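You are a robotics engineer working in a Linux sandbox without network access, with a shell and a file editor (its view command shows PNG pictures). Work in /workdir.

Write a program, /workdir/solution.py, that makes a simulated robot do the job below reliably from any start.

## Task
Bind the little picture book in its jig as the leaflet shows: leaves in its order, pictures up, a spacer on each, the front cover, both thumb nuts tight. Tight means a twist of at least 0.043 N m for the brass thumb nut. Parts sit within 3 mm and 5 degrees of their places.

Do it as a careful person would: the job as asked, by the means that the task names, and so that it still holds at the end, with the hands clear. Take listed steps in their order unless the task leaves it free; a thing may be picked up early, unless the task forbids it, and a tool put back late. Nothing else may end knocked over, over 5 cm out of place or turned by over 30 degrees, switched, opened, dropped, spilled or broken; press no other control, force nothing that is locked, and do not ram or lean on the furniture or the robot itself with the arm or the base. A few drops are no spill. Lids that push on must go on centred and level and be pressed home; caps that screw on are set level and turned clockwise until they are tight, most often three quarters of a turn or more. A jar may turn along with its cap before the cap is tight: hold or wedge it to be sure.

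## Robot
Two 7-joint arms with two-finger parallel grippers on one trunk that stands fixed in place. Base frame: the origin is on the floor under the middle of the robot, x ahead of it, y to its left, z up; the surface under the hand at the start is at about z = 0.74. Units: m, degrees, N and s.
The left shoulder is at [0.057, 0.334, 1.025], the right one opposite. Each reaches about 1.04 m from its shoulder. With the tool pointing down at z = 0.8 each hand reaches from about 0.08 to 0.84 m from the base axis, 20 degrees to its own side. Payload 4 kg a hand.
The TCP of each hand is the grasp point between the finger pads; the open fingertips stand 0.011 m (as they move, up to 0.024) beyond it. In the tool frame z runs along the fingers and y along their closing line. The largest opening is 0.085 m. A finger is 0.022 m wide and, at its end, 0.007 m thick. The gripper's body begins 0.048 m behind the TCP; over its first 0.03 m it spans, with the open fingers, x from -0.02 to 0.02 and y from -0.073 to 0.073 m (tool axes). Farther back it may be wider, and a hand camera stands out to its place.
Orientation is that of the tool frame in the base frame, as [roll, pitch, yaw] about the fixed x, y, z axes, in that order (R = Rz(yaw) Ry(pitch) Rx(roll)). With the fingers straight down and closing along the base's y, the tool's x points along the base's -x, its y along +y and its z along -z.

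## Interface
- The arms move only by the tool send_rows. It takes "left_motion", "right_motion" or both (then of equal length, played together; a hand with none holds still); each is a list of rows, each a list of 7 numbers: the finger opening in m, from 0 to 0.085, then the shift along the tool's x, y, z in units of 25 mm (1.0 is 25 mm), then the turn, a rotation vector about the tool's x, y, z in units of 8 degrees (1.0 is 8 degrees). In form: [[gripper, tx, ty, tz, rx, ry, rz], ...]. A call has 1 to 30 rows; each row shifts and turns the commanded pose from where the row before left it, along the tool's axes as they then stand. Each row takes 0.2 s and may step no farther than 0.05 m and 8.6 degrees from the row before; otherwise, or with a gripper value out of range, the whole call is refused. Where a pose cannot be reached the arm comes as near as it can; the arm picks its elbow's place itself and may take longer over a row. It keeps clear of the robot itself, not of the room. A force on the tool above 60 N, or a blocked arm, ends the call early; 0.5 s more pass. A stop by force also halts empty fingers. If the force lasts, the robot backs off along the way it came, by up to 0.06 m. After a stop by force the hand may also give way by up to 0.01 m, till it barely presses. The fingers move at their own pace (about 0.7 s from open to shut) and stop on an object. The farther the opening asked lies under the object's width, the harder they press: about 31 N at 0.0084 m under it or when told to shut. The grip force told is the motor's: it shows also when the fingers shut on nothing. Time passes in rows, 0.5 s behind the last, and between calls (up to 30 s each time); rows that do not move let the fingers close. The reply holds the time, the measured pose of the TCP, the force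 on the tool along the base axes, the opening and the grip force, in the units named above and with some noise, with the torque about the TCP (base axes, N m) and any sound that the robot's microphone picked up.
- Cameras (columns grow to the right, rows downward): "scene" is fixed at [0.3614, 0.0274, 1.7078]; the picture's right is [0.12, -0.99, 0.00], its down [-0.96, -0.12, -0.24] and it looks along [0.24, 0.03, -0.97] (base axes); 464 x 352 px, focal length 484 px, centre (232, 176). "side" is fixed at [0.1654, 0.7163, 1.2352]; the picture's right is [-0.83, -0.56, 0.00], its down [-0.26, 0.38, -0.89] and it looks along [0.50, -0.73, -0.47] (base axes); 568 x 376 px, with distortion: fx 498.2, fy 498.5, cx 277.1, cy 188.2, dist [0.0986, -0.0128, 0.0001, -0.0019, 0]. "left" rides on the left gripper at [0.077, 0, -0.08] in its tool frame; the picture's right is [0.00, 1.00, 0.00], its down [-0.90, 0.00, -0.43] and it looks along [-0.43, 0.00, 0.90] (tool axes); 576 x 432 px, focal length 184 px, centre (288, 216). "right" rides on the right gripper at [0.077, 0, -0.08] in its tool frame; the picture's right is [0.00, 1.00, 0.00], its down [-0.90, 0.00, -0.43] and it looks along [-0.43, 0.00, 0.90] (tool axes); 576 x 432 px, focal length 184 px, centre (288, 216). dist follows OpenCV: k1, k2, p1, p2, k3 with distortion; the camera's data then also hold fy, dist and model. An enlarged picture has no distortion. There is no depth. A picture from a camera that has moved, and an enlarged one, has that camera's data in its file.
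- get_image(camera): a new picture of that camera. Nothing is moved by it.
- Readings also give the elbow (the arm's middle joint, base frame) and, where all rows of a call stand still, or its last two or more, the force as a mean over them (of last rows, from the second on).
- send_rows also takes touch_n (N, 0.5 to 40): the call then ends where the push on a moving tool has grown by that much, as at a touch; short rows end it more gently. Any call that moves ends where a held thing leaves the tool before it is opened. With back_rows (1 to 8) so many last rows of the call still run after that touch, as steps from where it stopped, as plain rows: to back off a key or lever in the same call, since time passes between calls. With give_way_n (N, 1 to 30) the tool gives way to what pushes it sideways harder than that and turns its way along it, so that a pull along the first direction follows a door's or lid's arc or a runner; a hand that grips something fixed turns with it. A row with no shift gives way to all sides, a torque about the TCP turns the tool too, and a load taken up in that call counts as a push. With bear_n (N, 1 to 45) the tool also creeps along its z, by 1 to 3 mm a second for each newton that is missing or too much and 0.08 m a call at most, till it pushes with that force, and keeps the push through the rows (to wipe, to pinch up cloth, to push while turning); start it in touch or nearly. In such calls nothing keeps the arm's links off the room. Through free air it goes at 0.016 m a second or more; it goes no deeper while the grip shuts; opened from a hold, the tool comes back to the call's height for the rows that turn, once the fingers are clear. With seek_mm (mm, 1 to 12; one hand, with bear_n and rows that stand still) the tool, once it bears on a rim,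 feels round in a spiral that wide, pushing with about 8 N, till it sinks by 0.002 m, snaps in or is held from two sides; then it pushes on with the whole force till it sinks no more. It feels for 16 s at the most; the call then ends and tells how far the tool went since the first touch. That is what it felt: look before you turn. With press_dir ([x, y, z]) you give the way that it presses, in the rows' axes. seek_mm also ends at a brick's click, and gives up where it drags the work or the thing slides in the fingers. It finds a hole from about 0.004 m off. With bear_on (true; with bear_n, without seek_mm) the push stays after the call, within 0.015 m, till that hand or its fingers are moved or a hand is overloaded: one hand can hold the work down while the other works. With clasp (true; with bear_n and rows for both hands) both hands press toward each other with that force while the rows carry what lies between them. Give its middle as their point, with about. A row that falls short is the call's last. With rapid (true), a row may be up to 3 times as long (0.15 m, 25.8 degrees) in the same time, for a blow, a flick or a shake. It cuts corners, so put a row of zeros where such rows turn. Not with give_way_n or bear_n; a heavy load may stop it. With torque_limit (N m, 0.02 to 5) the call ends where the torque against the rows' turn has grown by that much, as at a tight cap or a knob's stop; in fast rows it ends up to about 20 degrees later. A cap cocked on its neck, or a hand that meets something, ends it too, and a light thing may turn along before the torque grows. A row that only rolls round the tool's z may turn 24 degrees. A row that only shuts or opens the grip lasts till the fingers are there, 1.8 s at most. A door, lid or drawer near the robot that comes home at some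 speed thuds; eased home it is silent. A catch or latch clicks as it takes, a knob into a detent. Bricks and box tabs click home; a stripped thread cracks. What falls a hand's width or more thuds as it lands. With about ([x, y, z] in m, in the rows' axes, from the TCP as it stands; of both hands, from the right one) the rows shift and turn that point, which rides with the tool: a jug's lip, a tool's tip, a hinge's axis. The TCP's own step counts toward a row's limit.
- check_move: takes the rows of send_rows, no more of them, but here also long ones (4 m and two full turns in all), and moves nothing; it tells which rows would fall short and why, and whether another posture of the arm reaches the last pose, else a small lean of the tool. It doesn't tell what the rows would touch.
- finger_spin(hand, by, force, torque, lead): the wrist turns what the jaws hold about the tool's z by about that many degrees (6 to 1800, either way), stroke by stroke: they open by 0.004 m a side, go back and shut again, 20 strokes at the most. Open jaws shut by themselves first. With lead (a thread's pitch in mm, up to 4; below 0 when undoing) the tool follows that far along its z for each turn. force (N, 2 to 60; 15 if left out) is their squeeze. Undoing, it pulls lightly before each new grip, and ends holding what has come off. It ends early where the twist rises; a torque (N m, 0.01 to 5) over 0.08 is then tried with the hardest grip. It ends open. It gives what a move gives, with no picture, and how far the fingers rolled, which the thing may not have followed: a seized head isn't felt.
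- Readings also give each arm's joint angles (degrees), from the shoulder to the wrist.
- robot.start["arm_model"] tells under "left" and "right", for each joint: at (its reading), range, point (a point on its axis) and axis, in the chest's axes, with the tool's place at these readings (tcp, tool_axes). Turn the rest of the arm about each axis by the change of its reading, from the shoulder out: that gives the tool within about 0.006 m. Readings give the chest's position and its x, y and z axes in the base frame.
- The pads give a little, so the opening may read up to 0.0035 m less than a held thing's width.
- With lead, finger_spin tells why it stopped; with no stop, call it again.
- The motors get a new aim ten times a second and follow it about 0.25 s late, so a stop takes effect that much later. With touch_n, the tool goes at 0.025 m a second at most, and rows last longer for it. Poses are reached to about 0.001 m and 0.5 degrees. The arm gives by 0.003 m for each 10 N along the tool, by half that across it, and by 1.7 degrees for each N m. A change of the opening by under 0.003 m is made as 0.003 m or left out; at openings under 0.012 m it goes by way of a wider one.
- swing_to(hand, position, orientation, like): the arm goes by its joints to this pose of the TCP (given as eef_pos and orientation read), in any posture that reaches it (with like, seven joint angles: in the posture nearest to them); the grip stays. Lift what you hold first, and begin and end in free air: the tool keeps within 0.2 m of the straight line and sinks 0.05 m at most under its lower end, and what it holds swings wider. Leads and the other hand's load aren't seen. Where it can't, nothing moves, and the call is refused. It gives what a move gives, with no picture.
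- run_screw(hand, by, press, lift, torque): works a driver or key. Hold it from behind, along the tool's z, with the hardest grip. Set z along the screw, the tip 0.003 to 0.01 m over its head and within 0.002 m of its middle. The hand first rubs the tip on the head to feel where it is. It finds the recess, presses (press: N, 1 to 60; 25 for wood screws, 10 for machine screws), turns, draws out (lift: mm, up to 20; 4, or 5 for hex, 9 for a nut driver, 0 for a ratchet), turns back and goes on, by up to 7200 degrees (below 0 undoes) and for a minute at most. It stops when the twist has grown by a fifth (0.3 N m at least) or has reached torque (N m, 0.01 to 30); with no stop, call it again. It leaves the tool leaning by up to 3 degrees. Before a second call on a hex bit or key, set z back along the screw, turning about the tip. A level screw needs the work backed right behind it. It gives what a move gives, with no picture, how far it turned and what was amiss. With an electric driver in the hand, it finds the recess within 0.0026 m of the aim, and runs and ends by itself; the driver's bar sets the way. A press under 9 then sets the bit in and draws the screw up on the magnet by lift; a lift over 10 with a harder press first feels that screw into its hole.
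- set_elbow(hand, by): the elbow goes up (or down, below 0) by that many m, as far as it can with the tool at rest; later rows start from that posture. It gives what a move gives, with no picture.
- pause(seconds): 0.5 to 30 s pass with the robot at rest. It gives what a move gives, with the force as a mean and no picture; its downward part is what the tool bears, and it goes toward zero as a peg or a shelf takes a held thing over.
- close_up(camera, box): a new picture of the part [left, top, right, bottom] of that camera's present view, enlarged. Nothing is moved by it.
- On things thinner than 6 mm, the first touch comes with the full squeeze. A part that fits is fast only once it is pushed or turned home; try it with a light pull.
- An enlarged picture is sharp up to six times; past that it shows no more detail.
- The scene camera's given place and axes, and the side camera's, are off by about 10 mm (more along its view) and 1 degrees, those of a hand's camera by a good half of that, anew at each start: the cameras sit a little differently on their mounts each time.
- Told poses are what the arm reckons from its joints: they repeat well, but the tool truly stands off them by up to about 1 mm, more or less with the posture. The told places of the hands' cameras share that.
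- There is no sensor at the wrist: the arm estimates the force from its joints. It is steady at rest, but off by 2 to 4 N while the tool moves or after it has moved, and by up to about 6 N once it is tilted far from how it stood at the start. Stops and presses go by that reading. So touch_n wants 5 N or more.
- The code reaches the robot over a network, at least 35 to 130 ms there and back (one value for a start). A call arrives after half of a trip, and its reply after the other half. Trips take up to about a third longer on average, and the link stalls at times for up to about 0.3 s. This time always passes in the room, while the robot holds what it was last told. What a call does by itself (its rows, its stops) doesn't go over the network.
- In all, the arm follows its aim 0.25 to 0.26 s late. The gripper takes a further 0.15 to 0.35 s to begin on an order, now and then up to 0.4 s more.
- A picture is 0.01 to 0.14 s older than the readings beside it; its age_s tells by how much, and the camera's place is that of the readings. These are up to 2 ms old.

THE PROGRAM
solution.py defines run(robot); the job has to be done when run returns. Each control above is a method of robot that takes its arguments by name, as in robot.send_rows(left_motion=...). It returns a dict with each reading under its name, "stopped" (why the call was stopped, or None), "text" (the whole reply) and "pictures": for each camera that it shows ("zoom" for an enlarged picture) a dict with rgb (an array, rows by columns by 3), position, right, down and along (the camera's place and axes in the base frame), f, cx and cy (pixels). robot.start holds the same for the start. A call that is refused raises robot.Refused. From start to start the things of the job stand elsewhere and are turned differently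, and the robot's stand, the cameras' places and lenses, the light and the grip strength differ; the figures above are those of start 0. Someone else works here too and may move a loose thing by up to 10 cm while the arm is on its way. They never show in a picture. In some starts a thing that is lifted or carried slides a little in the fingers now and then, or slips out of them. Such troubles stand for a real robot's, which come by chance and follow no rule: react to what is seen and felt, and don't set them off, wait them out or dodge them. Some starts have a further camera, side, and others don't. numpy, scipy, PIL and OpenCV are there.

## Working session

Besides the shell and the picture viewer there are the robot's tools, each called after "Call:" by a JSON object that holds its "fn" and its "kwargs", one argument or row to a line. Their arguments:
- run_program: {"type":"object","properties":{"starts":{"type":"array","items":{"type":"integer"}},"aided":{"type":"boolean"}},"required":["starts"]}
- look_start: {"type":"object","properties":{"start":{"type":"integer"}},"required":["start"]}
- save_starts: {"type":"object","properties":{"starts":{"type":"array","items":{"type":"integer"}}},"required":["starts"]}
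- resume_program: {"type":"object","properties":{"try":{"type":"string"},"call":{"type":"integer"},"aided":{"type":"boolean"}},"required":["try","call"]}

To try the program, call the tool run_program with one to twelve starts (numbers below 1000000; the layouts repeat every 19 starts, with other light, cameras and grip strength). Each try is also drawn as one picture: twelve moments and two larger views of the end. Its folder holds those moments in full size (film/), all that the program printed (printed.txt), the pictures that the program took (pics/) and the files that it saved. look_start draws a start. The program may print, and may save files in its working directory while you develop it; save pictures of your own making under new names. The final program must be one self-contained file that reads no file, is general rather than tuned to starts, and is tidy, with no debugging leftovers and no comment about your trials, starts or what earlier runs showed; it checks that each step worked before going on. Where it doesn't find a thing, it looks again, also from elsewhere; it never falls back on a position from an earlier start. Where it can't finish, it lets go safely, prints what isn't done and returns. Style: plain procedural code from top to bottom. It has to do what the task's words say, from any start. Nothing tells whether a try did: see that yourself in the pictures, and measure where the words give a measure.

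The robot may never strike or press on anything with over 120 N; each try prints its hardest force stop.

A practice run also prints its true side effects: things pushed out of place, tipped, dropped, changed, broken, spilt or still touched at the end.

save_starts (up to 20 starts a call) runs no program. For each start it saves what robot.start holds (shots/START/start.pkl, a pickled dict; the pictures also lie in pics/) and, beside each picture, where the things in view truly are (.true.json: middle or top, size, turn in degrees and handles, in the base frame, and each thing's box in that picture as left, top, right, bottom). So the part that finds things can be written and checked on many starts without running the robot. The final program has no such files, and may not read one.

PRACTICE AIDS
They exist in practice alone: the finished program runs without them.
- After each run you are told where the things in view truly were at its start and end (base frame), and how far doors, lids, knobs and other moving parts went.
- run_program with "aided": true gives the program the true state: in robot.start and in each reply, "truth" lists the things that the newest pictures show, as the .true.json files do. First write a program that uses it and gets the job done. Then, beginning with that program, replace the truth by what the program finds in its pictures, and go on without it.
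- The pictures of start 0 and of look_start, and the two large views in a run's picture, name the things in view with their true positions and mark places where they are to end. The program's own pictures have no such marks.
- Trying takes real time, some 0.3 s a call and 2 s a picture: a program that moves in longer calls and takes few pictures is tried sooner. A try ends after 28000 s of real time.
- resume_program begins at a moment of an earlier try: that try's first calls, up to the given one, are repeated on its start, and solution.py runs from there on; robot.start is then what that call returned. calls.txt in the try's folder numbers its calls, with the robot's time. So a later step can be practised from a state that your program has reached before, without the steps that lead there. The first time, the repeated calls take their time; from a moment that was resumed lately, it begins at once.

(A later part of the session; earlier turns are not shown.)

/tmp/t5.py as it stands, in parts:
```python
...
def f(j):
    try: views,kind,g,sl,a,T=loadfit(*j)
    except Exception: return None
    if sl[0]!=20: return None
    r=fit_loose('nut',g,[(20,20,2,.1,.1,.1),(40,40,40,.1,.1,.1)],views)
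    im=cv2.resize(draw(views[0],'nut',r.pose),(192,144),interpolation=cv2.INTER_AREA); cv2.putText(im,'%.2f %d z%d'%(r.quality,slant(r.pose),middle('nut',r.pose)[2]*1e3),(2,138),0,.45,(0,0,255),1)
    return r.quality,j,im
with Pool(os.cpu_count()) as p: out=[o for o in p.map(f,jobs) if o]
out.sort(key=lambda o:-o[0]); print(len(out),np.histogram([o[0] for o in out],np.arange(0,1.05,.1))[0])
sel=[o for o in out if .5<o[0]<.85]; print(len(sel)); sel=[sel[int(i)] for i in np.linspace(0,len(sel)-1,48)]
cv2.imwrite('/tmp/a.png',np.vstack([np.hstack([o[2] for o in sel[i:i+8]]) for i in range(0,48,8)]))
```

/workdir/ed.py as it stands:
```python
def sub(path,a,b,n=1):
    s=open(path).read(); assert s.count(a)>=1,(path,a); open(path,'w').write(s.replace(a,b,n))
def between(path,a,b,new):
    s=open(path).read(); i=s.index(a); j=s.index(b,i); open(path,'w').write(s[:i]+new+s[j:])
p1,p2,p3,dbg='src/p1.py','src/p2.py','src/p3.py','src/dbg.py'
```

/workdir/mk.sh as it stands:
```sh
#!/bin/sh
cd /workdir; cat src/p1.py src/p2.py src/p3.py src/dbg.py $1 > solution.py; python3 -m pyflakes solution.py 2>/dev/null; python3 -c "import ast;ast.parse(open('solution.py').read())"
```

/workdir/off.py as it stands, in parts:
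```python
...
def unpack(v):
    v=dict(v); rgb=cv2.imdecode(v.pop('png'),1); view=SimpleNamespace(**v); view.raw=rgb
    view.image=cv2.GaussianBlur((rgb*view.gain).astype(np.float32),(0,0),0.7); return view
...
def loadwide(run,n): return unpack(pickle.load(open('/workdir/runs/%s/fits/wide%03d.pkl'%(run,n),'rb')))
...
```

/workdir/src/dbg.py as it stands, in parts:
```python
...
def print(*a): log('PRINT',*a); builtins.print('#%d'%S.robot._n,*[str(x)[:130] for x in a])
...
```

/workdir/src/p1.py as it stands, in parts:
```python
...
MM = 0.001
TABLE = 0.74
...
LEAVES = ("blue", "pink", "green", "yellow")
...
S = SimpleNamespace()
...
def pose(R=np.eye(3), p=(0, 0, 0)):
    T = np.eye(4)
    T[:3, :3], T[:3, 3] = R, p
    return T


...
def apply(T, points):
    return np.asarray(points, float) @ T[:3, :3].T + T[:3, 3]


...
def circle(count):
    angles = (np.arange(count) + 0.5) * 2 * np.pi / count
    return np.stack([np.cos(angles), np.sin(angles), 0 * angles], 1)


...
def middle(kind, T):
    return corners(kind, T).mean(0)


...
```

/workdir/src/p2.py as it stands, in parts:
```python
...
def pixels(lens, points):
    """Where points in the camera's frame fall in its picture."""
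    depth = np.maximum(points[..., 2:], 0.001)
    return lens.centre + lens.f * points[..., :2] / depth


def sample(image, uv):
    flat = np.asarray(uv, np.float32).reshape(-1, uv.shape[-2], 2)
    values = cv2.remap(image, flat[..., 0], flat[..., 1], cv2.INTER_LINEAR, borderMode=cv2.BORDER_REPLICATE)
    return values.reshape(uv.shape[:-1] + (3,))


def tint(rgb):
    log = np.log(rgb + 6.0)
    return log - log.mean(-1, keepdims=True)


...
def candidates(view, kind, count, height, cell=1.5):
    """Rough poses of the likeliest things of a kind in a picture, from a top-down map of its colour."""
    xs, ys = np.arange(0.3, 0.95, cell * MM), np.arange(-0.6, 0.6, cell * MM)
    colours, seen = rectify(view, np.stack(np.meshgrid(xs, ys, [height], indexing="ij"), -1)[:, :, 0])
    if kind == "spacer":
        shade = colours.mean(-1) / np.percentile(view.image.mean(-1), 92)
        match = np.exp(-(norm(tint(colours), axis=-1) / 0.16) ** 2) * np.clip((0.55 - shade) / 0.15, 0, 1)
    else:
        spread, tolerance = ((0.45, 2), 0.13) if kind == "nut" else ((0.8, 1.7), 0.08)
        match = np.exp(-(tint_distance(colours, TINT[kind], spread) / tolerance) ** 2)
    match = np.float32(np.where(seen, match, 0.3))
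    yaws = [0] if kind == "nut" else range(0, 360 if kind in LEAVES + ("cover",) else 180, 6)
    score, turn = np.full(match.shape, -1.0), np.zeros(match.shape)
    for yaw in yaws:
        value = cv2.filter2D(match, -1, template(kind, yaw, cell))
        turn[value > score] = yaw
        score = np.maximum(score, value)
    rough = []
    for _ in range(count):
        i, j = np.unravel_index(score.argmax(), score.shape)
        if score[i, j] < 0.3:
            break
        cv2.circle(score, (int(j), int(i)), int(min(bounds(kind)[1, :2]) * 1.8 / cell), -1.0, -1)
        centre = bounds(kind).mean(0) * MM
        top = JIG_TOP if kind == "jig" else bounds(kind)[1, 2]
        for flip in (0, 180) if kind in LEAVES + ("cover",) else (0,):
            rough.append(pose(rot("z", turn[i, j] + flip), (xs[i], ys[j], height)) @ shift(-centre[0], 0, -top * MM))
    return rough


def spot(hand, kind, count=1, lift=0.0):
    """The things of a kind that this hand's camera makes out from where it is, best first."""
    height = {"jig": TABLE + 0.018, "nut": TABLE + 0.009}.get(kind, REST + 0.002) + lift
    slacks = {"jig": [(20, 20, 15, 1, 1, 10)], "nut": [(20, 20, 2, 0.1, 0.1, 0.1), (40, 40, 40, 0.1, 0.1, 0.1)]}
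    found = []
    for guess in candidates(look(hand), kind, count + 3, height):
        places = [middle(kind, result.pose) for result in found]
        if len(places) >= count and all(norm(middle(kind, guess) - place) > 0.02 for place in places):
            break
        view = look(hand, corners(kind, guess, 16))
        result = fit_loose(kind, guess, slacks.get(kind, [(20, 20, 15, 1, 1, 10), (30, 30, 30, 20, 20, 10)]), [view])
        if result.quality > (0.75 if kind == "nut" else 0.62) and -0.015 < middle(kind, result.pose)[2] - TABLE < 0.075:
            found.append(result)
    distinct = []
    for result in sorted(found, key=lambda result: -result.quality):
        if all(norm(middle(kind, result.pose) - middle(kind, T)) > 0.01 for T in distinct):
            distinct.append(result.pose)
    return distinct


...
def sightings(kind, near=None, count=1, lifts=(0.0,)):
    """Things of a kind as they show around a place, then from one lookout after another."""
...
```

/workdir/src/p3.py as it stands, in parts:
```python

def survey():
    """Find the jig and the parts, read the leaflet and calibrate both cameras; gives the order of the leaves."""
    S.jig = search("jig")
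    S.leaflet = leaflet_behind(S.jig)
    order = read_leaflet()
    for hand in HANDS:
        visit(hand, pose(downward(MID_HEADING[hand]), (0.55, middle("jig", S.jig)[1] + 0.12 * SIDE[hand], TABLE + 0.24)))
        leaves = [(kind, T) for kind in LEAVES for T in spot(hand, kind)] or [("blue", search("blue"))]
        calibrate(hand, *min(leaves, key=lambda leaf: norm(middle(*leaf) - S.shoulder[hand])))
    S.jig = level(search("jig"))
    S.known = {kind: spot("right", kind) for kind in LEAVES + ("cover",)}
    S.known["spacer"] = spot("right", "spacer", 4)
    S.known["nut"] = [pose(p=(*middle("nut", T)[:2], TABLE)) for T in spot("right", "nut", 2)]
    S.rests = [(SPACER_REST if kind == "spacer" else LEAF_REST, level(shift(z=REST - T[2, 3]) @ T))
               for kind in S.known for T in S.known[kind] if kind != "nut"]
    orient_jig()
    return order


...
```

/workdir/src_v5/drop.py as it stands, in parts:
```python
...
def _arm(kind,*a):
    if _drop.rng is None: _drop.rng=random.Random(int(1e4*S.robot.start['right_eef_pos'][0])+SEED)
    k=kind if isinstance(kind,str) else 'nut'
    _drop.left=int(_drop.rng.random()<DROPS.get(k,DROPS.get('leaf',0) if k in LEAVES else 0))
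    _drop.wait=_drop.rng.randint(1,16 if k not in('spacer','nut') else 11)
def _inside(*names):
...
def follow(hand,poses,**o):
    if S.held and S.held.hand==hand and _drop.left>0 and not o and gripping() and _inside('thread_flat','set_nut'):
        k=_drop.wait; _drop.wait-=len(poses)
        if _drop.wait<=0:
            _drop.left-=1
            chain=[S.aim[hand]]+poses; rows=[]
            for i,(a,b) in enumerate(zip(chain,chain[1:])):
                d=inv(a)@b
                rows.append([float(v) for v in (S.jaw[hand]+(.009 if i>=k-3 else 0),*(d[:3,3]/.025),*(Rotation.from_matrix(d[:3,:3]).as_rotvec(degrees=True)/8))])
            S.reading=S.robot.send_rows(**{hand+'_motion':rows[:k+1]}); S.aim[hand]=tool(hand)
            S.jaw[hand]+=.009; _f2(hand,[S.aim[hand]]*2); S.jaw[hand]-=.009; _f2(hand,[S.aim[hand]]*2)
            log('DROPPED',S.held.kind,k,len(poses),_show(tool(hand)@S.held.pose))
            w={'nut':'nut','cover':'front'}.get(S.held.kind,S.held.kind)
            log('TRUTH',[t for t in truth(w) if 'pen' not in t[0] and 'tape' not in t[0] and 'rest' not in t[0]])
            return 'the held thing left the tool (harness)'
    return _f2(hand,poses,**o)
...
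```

View /tmp/a.png

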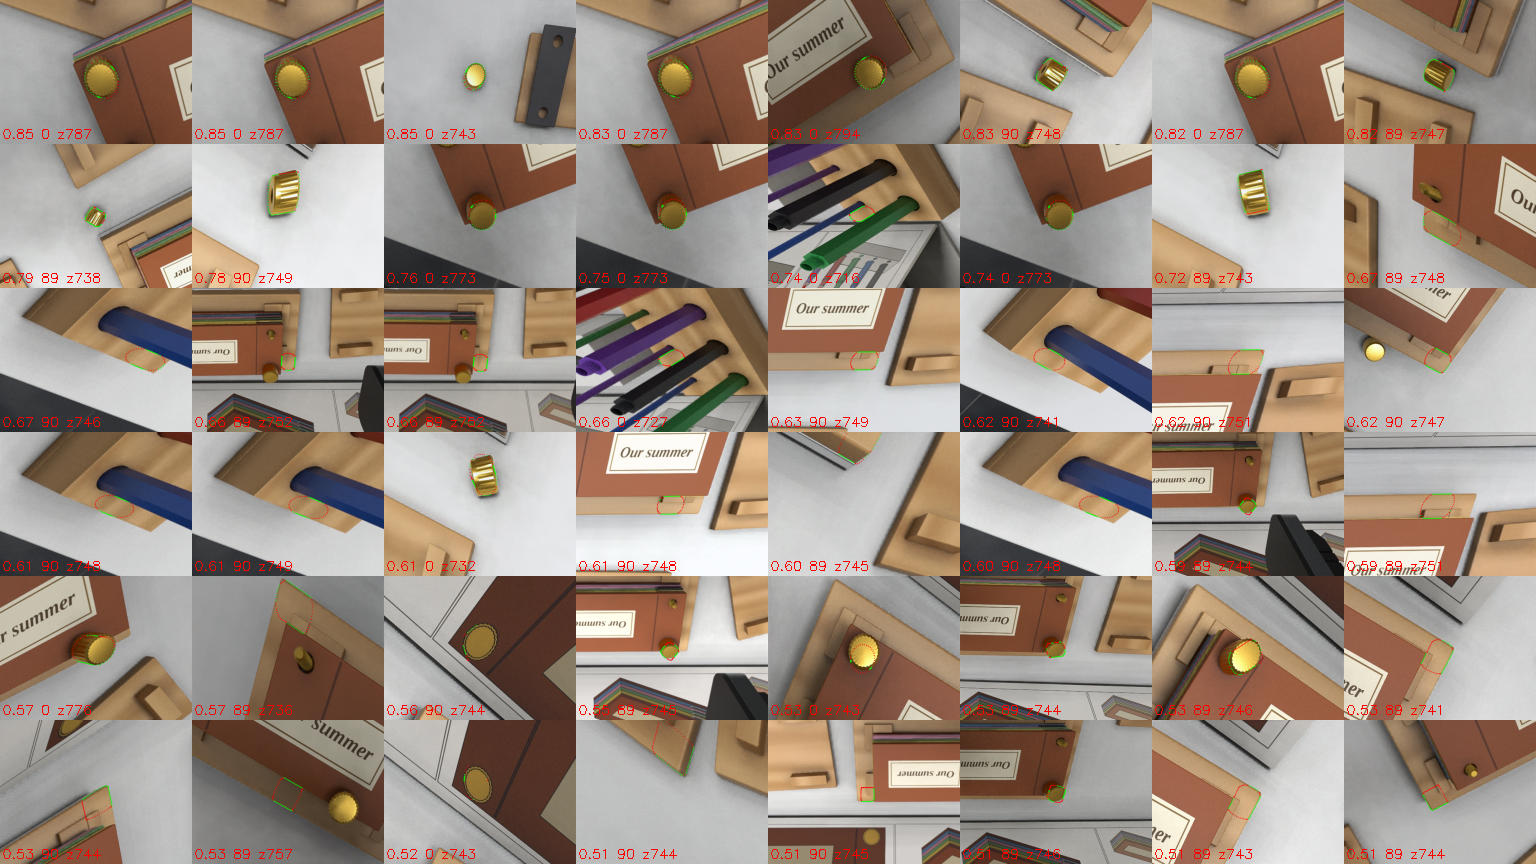

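```bash
cd /workdir && python3 - <<'EOF'
s=open('/tmp/t5.py').read()
s=s.replace("    return r.quality,j,im","""    v=views[0]; c=sample(v.image,pixels(v,apply(inv(v.camera)@r.pose,np.vstack([5*circle(12)+(0,0,z) for z in (2,6,10)])*MM)))
    t=tint(c).sum(0); hue=t[1]/(t[0]+1e-9); cv2.putText(im,'%.2f'%hue,(2,14),0,.5,(255,0,0),2)
    return r.quality,j,im,hue""")
s=s.replace("sel=[o for o in out if .5<o[0]<.85]","sel=sorted([o for o in out if .5<o[0]],key=lambda o:o[3]); print(np.round([o[3] for o in sel],2)); sel=[o for o in sel if .15<o[3]<.45]")
open('/tmp/t5.py','w').write(s)
EOF
python3 /tmp/t5.py
```

```text
333 [  5   5  18 102  46  26  18   9  16  88]
[0.1  0.1  0.11 0.11 0.12 0.13 0.13 0.14 0.14 0.14 0.14 0.14 0.14 0.14 0.14 0.14 0.15 0.16 0.16 0.16 0.17 0.17 0.17 0.17 0.17 0.17 0.18 0.18 0.18 0.18 0.19 0.19 0.39 0.41 0.42 0.44 0.46 0.47 0.47
 0.47 0.47 0.47 0.48 0.48 0.48 0.48 0.48 0.48 0.48 0.49 0.49 0.49 0.49 0.49 0.49 0.49 0.49 0.49 0.49 0.49 0.49 0.49 0.49 0.49 0.49 0.49 0.49 0.49 0.49 0.49 0.49 0.49 0.49 0.5  0.5  0.5  0.5  0.5
 0.5  0.5  0.5  0.5  0.5  0.5  0.5  0.5  0.5  0.5  0.5  0.51 0.51 0.51 0.51 0.51 0.51 0.51 0.51 0.51 0.51 0.51 0.51 0.51 0.51 0.51 0.51 0.52 0.52 0.52 0.52 0.52 0.52 0.52 0.52 0.52 0.53 0.53 0.53
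 0.53 0.53 0.54 0.54 0.54 0.54 0.55 0.55 0.55 0.55 0.55 0.56 0.56 0.56 0.56 0.56 0.56 0.57 0.57 0.58 0.59 0.59 0.59 0.59 0.61 0.61 0.62 0.62 0.62 0.63 0.63 0.63 0.63 0.65 0.65 0.65 0.67 0.74]
19
```

View /tmp/a.png

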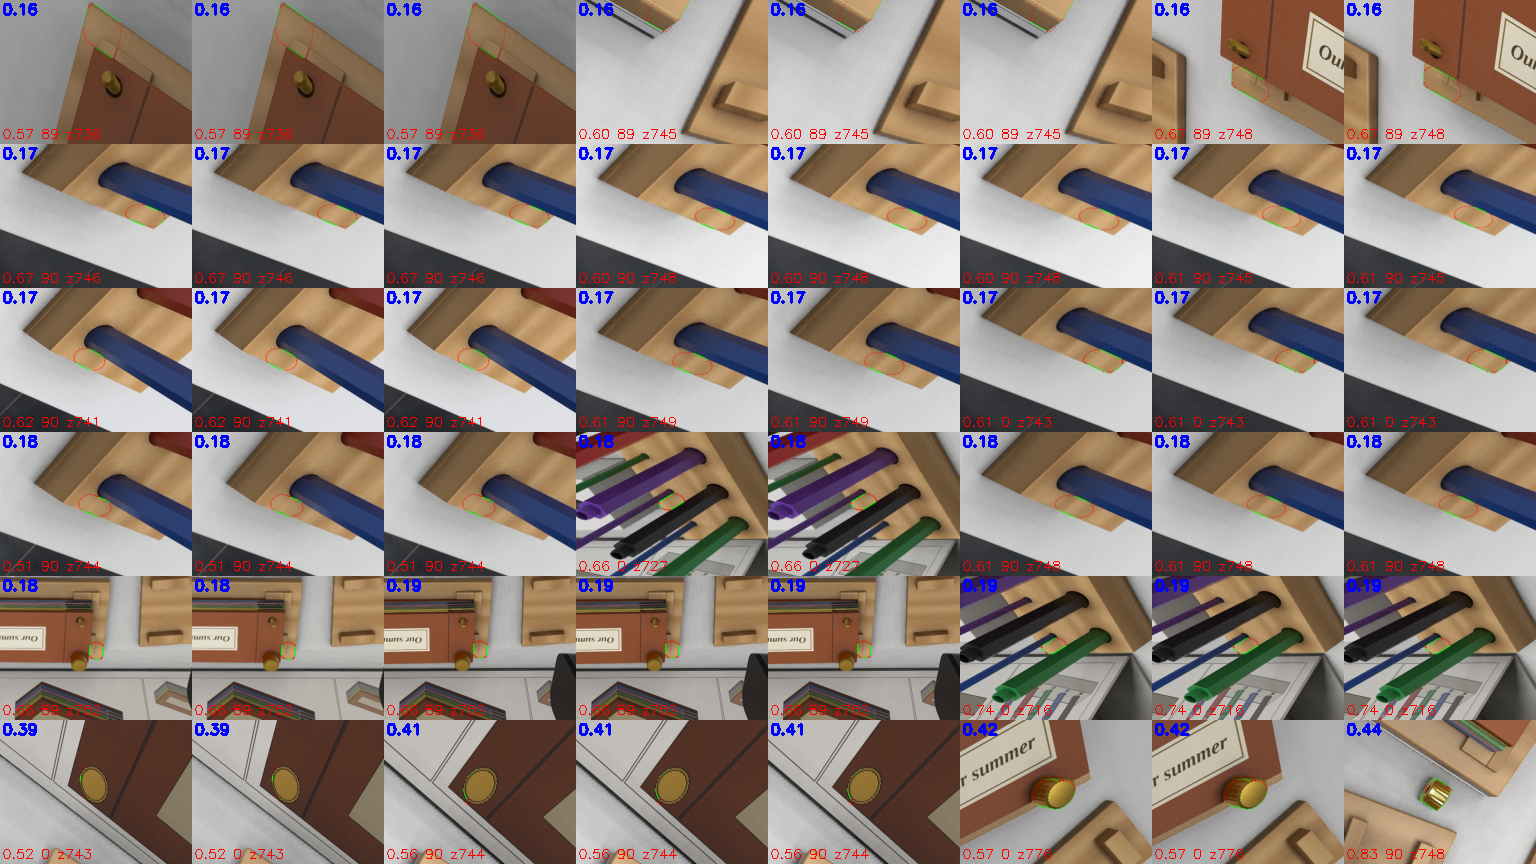

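```bash
cd /workdir && cat > /tmp/e3.py <<'EOF'
exec(open('/workdir/ed.py').read())
sub(p2,'''    match = np.float32(np.where(seen, match, 0.3))
''','''    if kind == "nut":       # brass is greener than wood
        match *= tint(colours) @ (-0.3, 1, 0) > 0
    match = np.float32(np.where(seen, match, 0.3))
''')
sub(p2,'(0.75 if kind == "nut" else 0.62)','(0.7 if kind == "nut" else 0.62)')
between(p3,'    S.known = {kind: spot(','    S.rests = ','''    S.known = {kind: take_stock(kind, 1) for kind in LEAVES + ("cover",)}
    S.known["spacer"] = take_stock("spacer", len(LEAVES))
    S.known["nut"] = [pose(p=(*middle("nut", T)[:2], TABLE)) for T in take_stock("nut", 2)]
''')
sub(p3,'''def survey():''','''def take_stock(kind, count):
    """Where the parts of a kind wait, looking from further places till all have been seen."""
    found = []
    for T in sightings(kind, count=count):
        if all(norm((middle(kind, T) - middle(kind, other))[:2]) > 0.025 for other in found):
            found.append(T)
        if len(found) == count:
            break
    return found


def survey():''')
EOF
python3 /tmp/e3.py; cat > /tmp/t6.py <<'EOF'
exec(open('/workdir/off.py').read())
for run,ns in (('036_start47',(25,57,76,124,241,278)),('037_start47',(46,)),('035_start47',(1072,1081,1090,1098,1107,1115))):
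    for n in ns: print(run,n,[np.round(T[:2,3]*1e3) for T in candidates(loadwide(run,n),'nut',5,TABLE+.009)])
for f in sorted(glob.glob('runs/035_start41/fits/wide*'))[-4:]+sorted(glob.glob('runs/033_start2*/fits/wide*'))[-3:]:
    print(f,[np.round(T[:2,3]*1e3) for T in candidates(unpack(pickle.load(open(f,'rb'))),'nut',5,TABLE+.009)])
EOF
python3 /tmp/t6.py; sed -i "s/^SEED=.*/SEED=2; DROPS={'leaf':.15,'spacer':.3,'cover':.2,'nut':1}/" src/drop.py; ./mk.sh src/drop.py
```

```text
036_start47 25 [array([434., -81.]), array([546., -80.]), array([ 638., -450.])]
036_start47 57 [array([545., -83.]), array([ 462., -150.])]
036_start47 76 [array([545., -81.])]
036_start47 124 [array([ 465., -150.]), array([ 551., -132.])]
036_start47 241 [array([651.,  52.]), array([ 551., -134.])]
036_start47 278 [array([ 546., -129.])]
037_start47 46 [array([434., -84.]), array([ 467., -150.])]
035_start47 1072 [array([653.,  52.]), array([546., -81.])]
035_start47 1081 [array([548., -78.]), array([515., 547.]), array([629.,  37.])]
035_start47 1090 [array([548., -81.]), array([644.,  88.]), array([636., -50.]), array([623., -50.]), array([605., -50.])]
035_start47 1098 [array([666.,  63.]), array([546., -83.]), array([597.,  27.]), array([597.,  13.]), array([597., -44.])]
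035_start47 1107 []
035_start47 1115 [array([618.,  36.]), array([551., -80.]), array([509., 562.]), array([489., 549.]), array([518., 550.])]
runs/035_start41/fits/wide886.pkl [array([684., -11.]), array([741.,  10.]), array([603., -89.]), array([ 864., -194.]), array([ 857., -183.])]
runs/035_start41/fits/wide894.pkl [array([693., -29.]), array([743.,   7.]), array([606., -87.])]
runs/035_start41/fits/wide942.pkl [array([692.,   3.]), array([605., -87.])]
runs/035_start41/fits/wide990.pkl [array([692.,   3.]), array([605., -87.])]
runs/033_start26/fits/wide095.pkl [array([ 449., -219.]), array([ 506., -288.]), array([645., 153.]), array([606., 144.]), array([618., 202.])]
runs/033_start26/fits/wide098.pkl [array([ 449., -219.]), array([ 506., -288.]), array([645., 153.]), array([599., 142.]), array([584., 141.])]
runs/033_start26/fits/wide103.pkl [array([ 449., -219.]), array([ 506., -288.]), array([645., 153.]), array([597., 142.]), array([585., 141.])]
```

```bash
cd /workdir && python3 - <<'EOF'
exec(open('/workdir/ed.py').read())
sub('src/drop.py',"    _drop.wait=_drop.rng.randint(1,16","    _drop.left*=2 if k=='nut' else 1\n    _drop.wait=_drop.rng.randint(1,16")
sub('src/drop.py',"            _drop.left-=1\n","            _drop.left-=1; _drop.wait=_drop.rng.randint(3,11)\n")
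EOF
./mk.sh src/drop.py; cp solution.py solution_dbg_038.py
```

```text
(no output)
```

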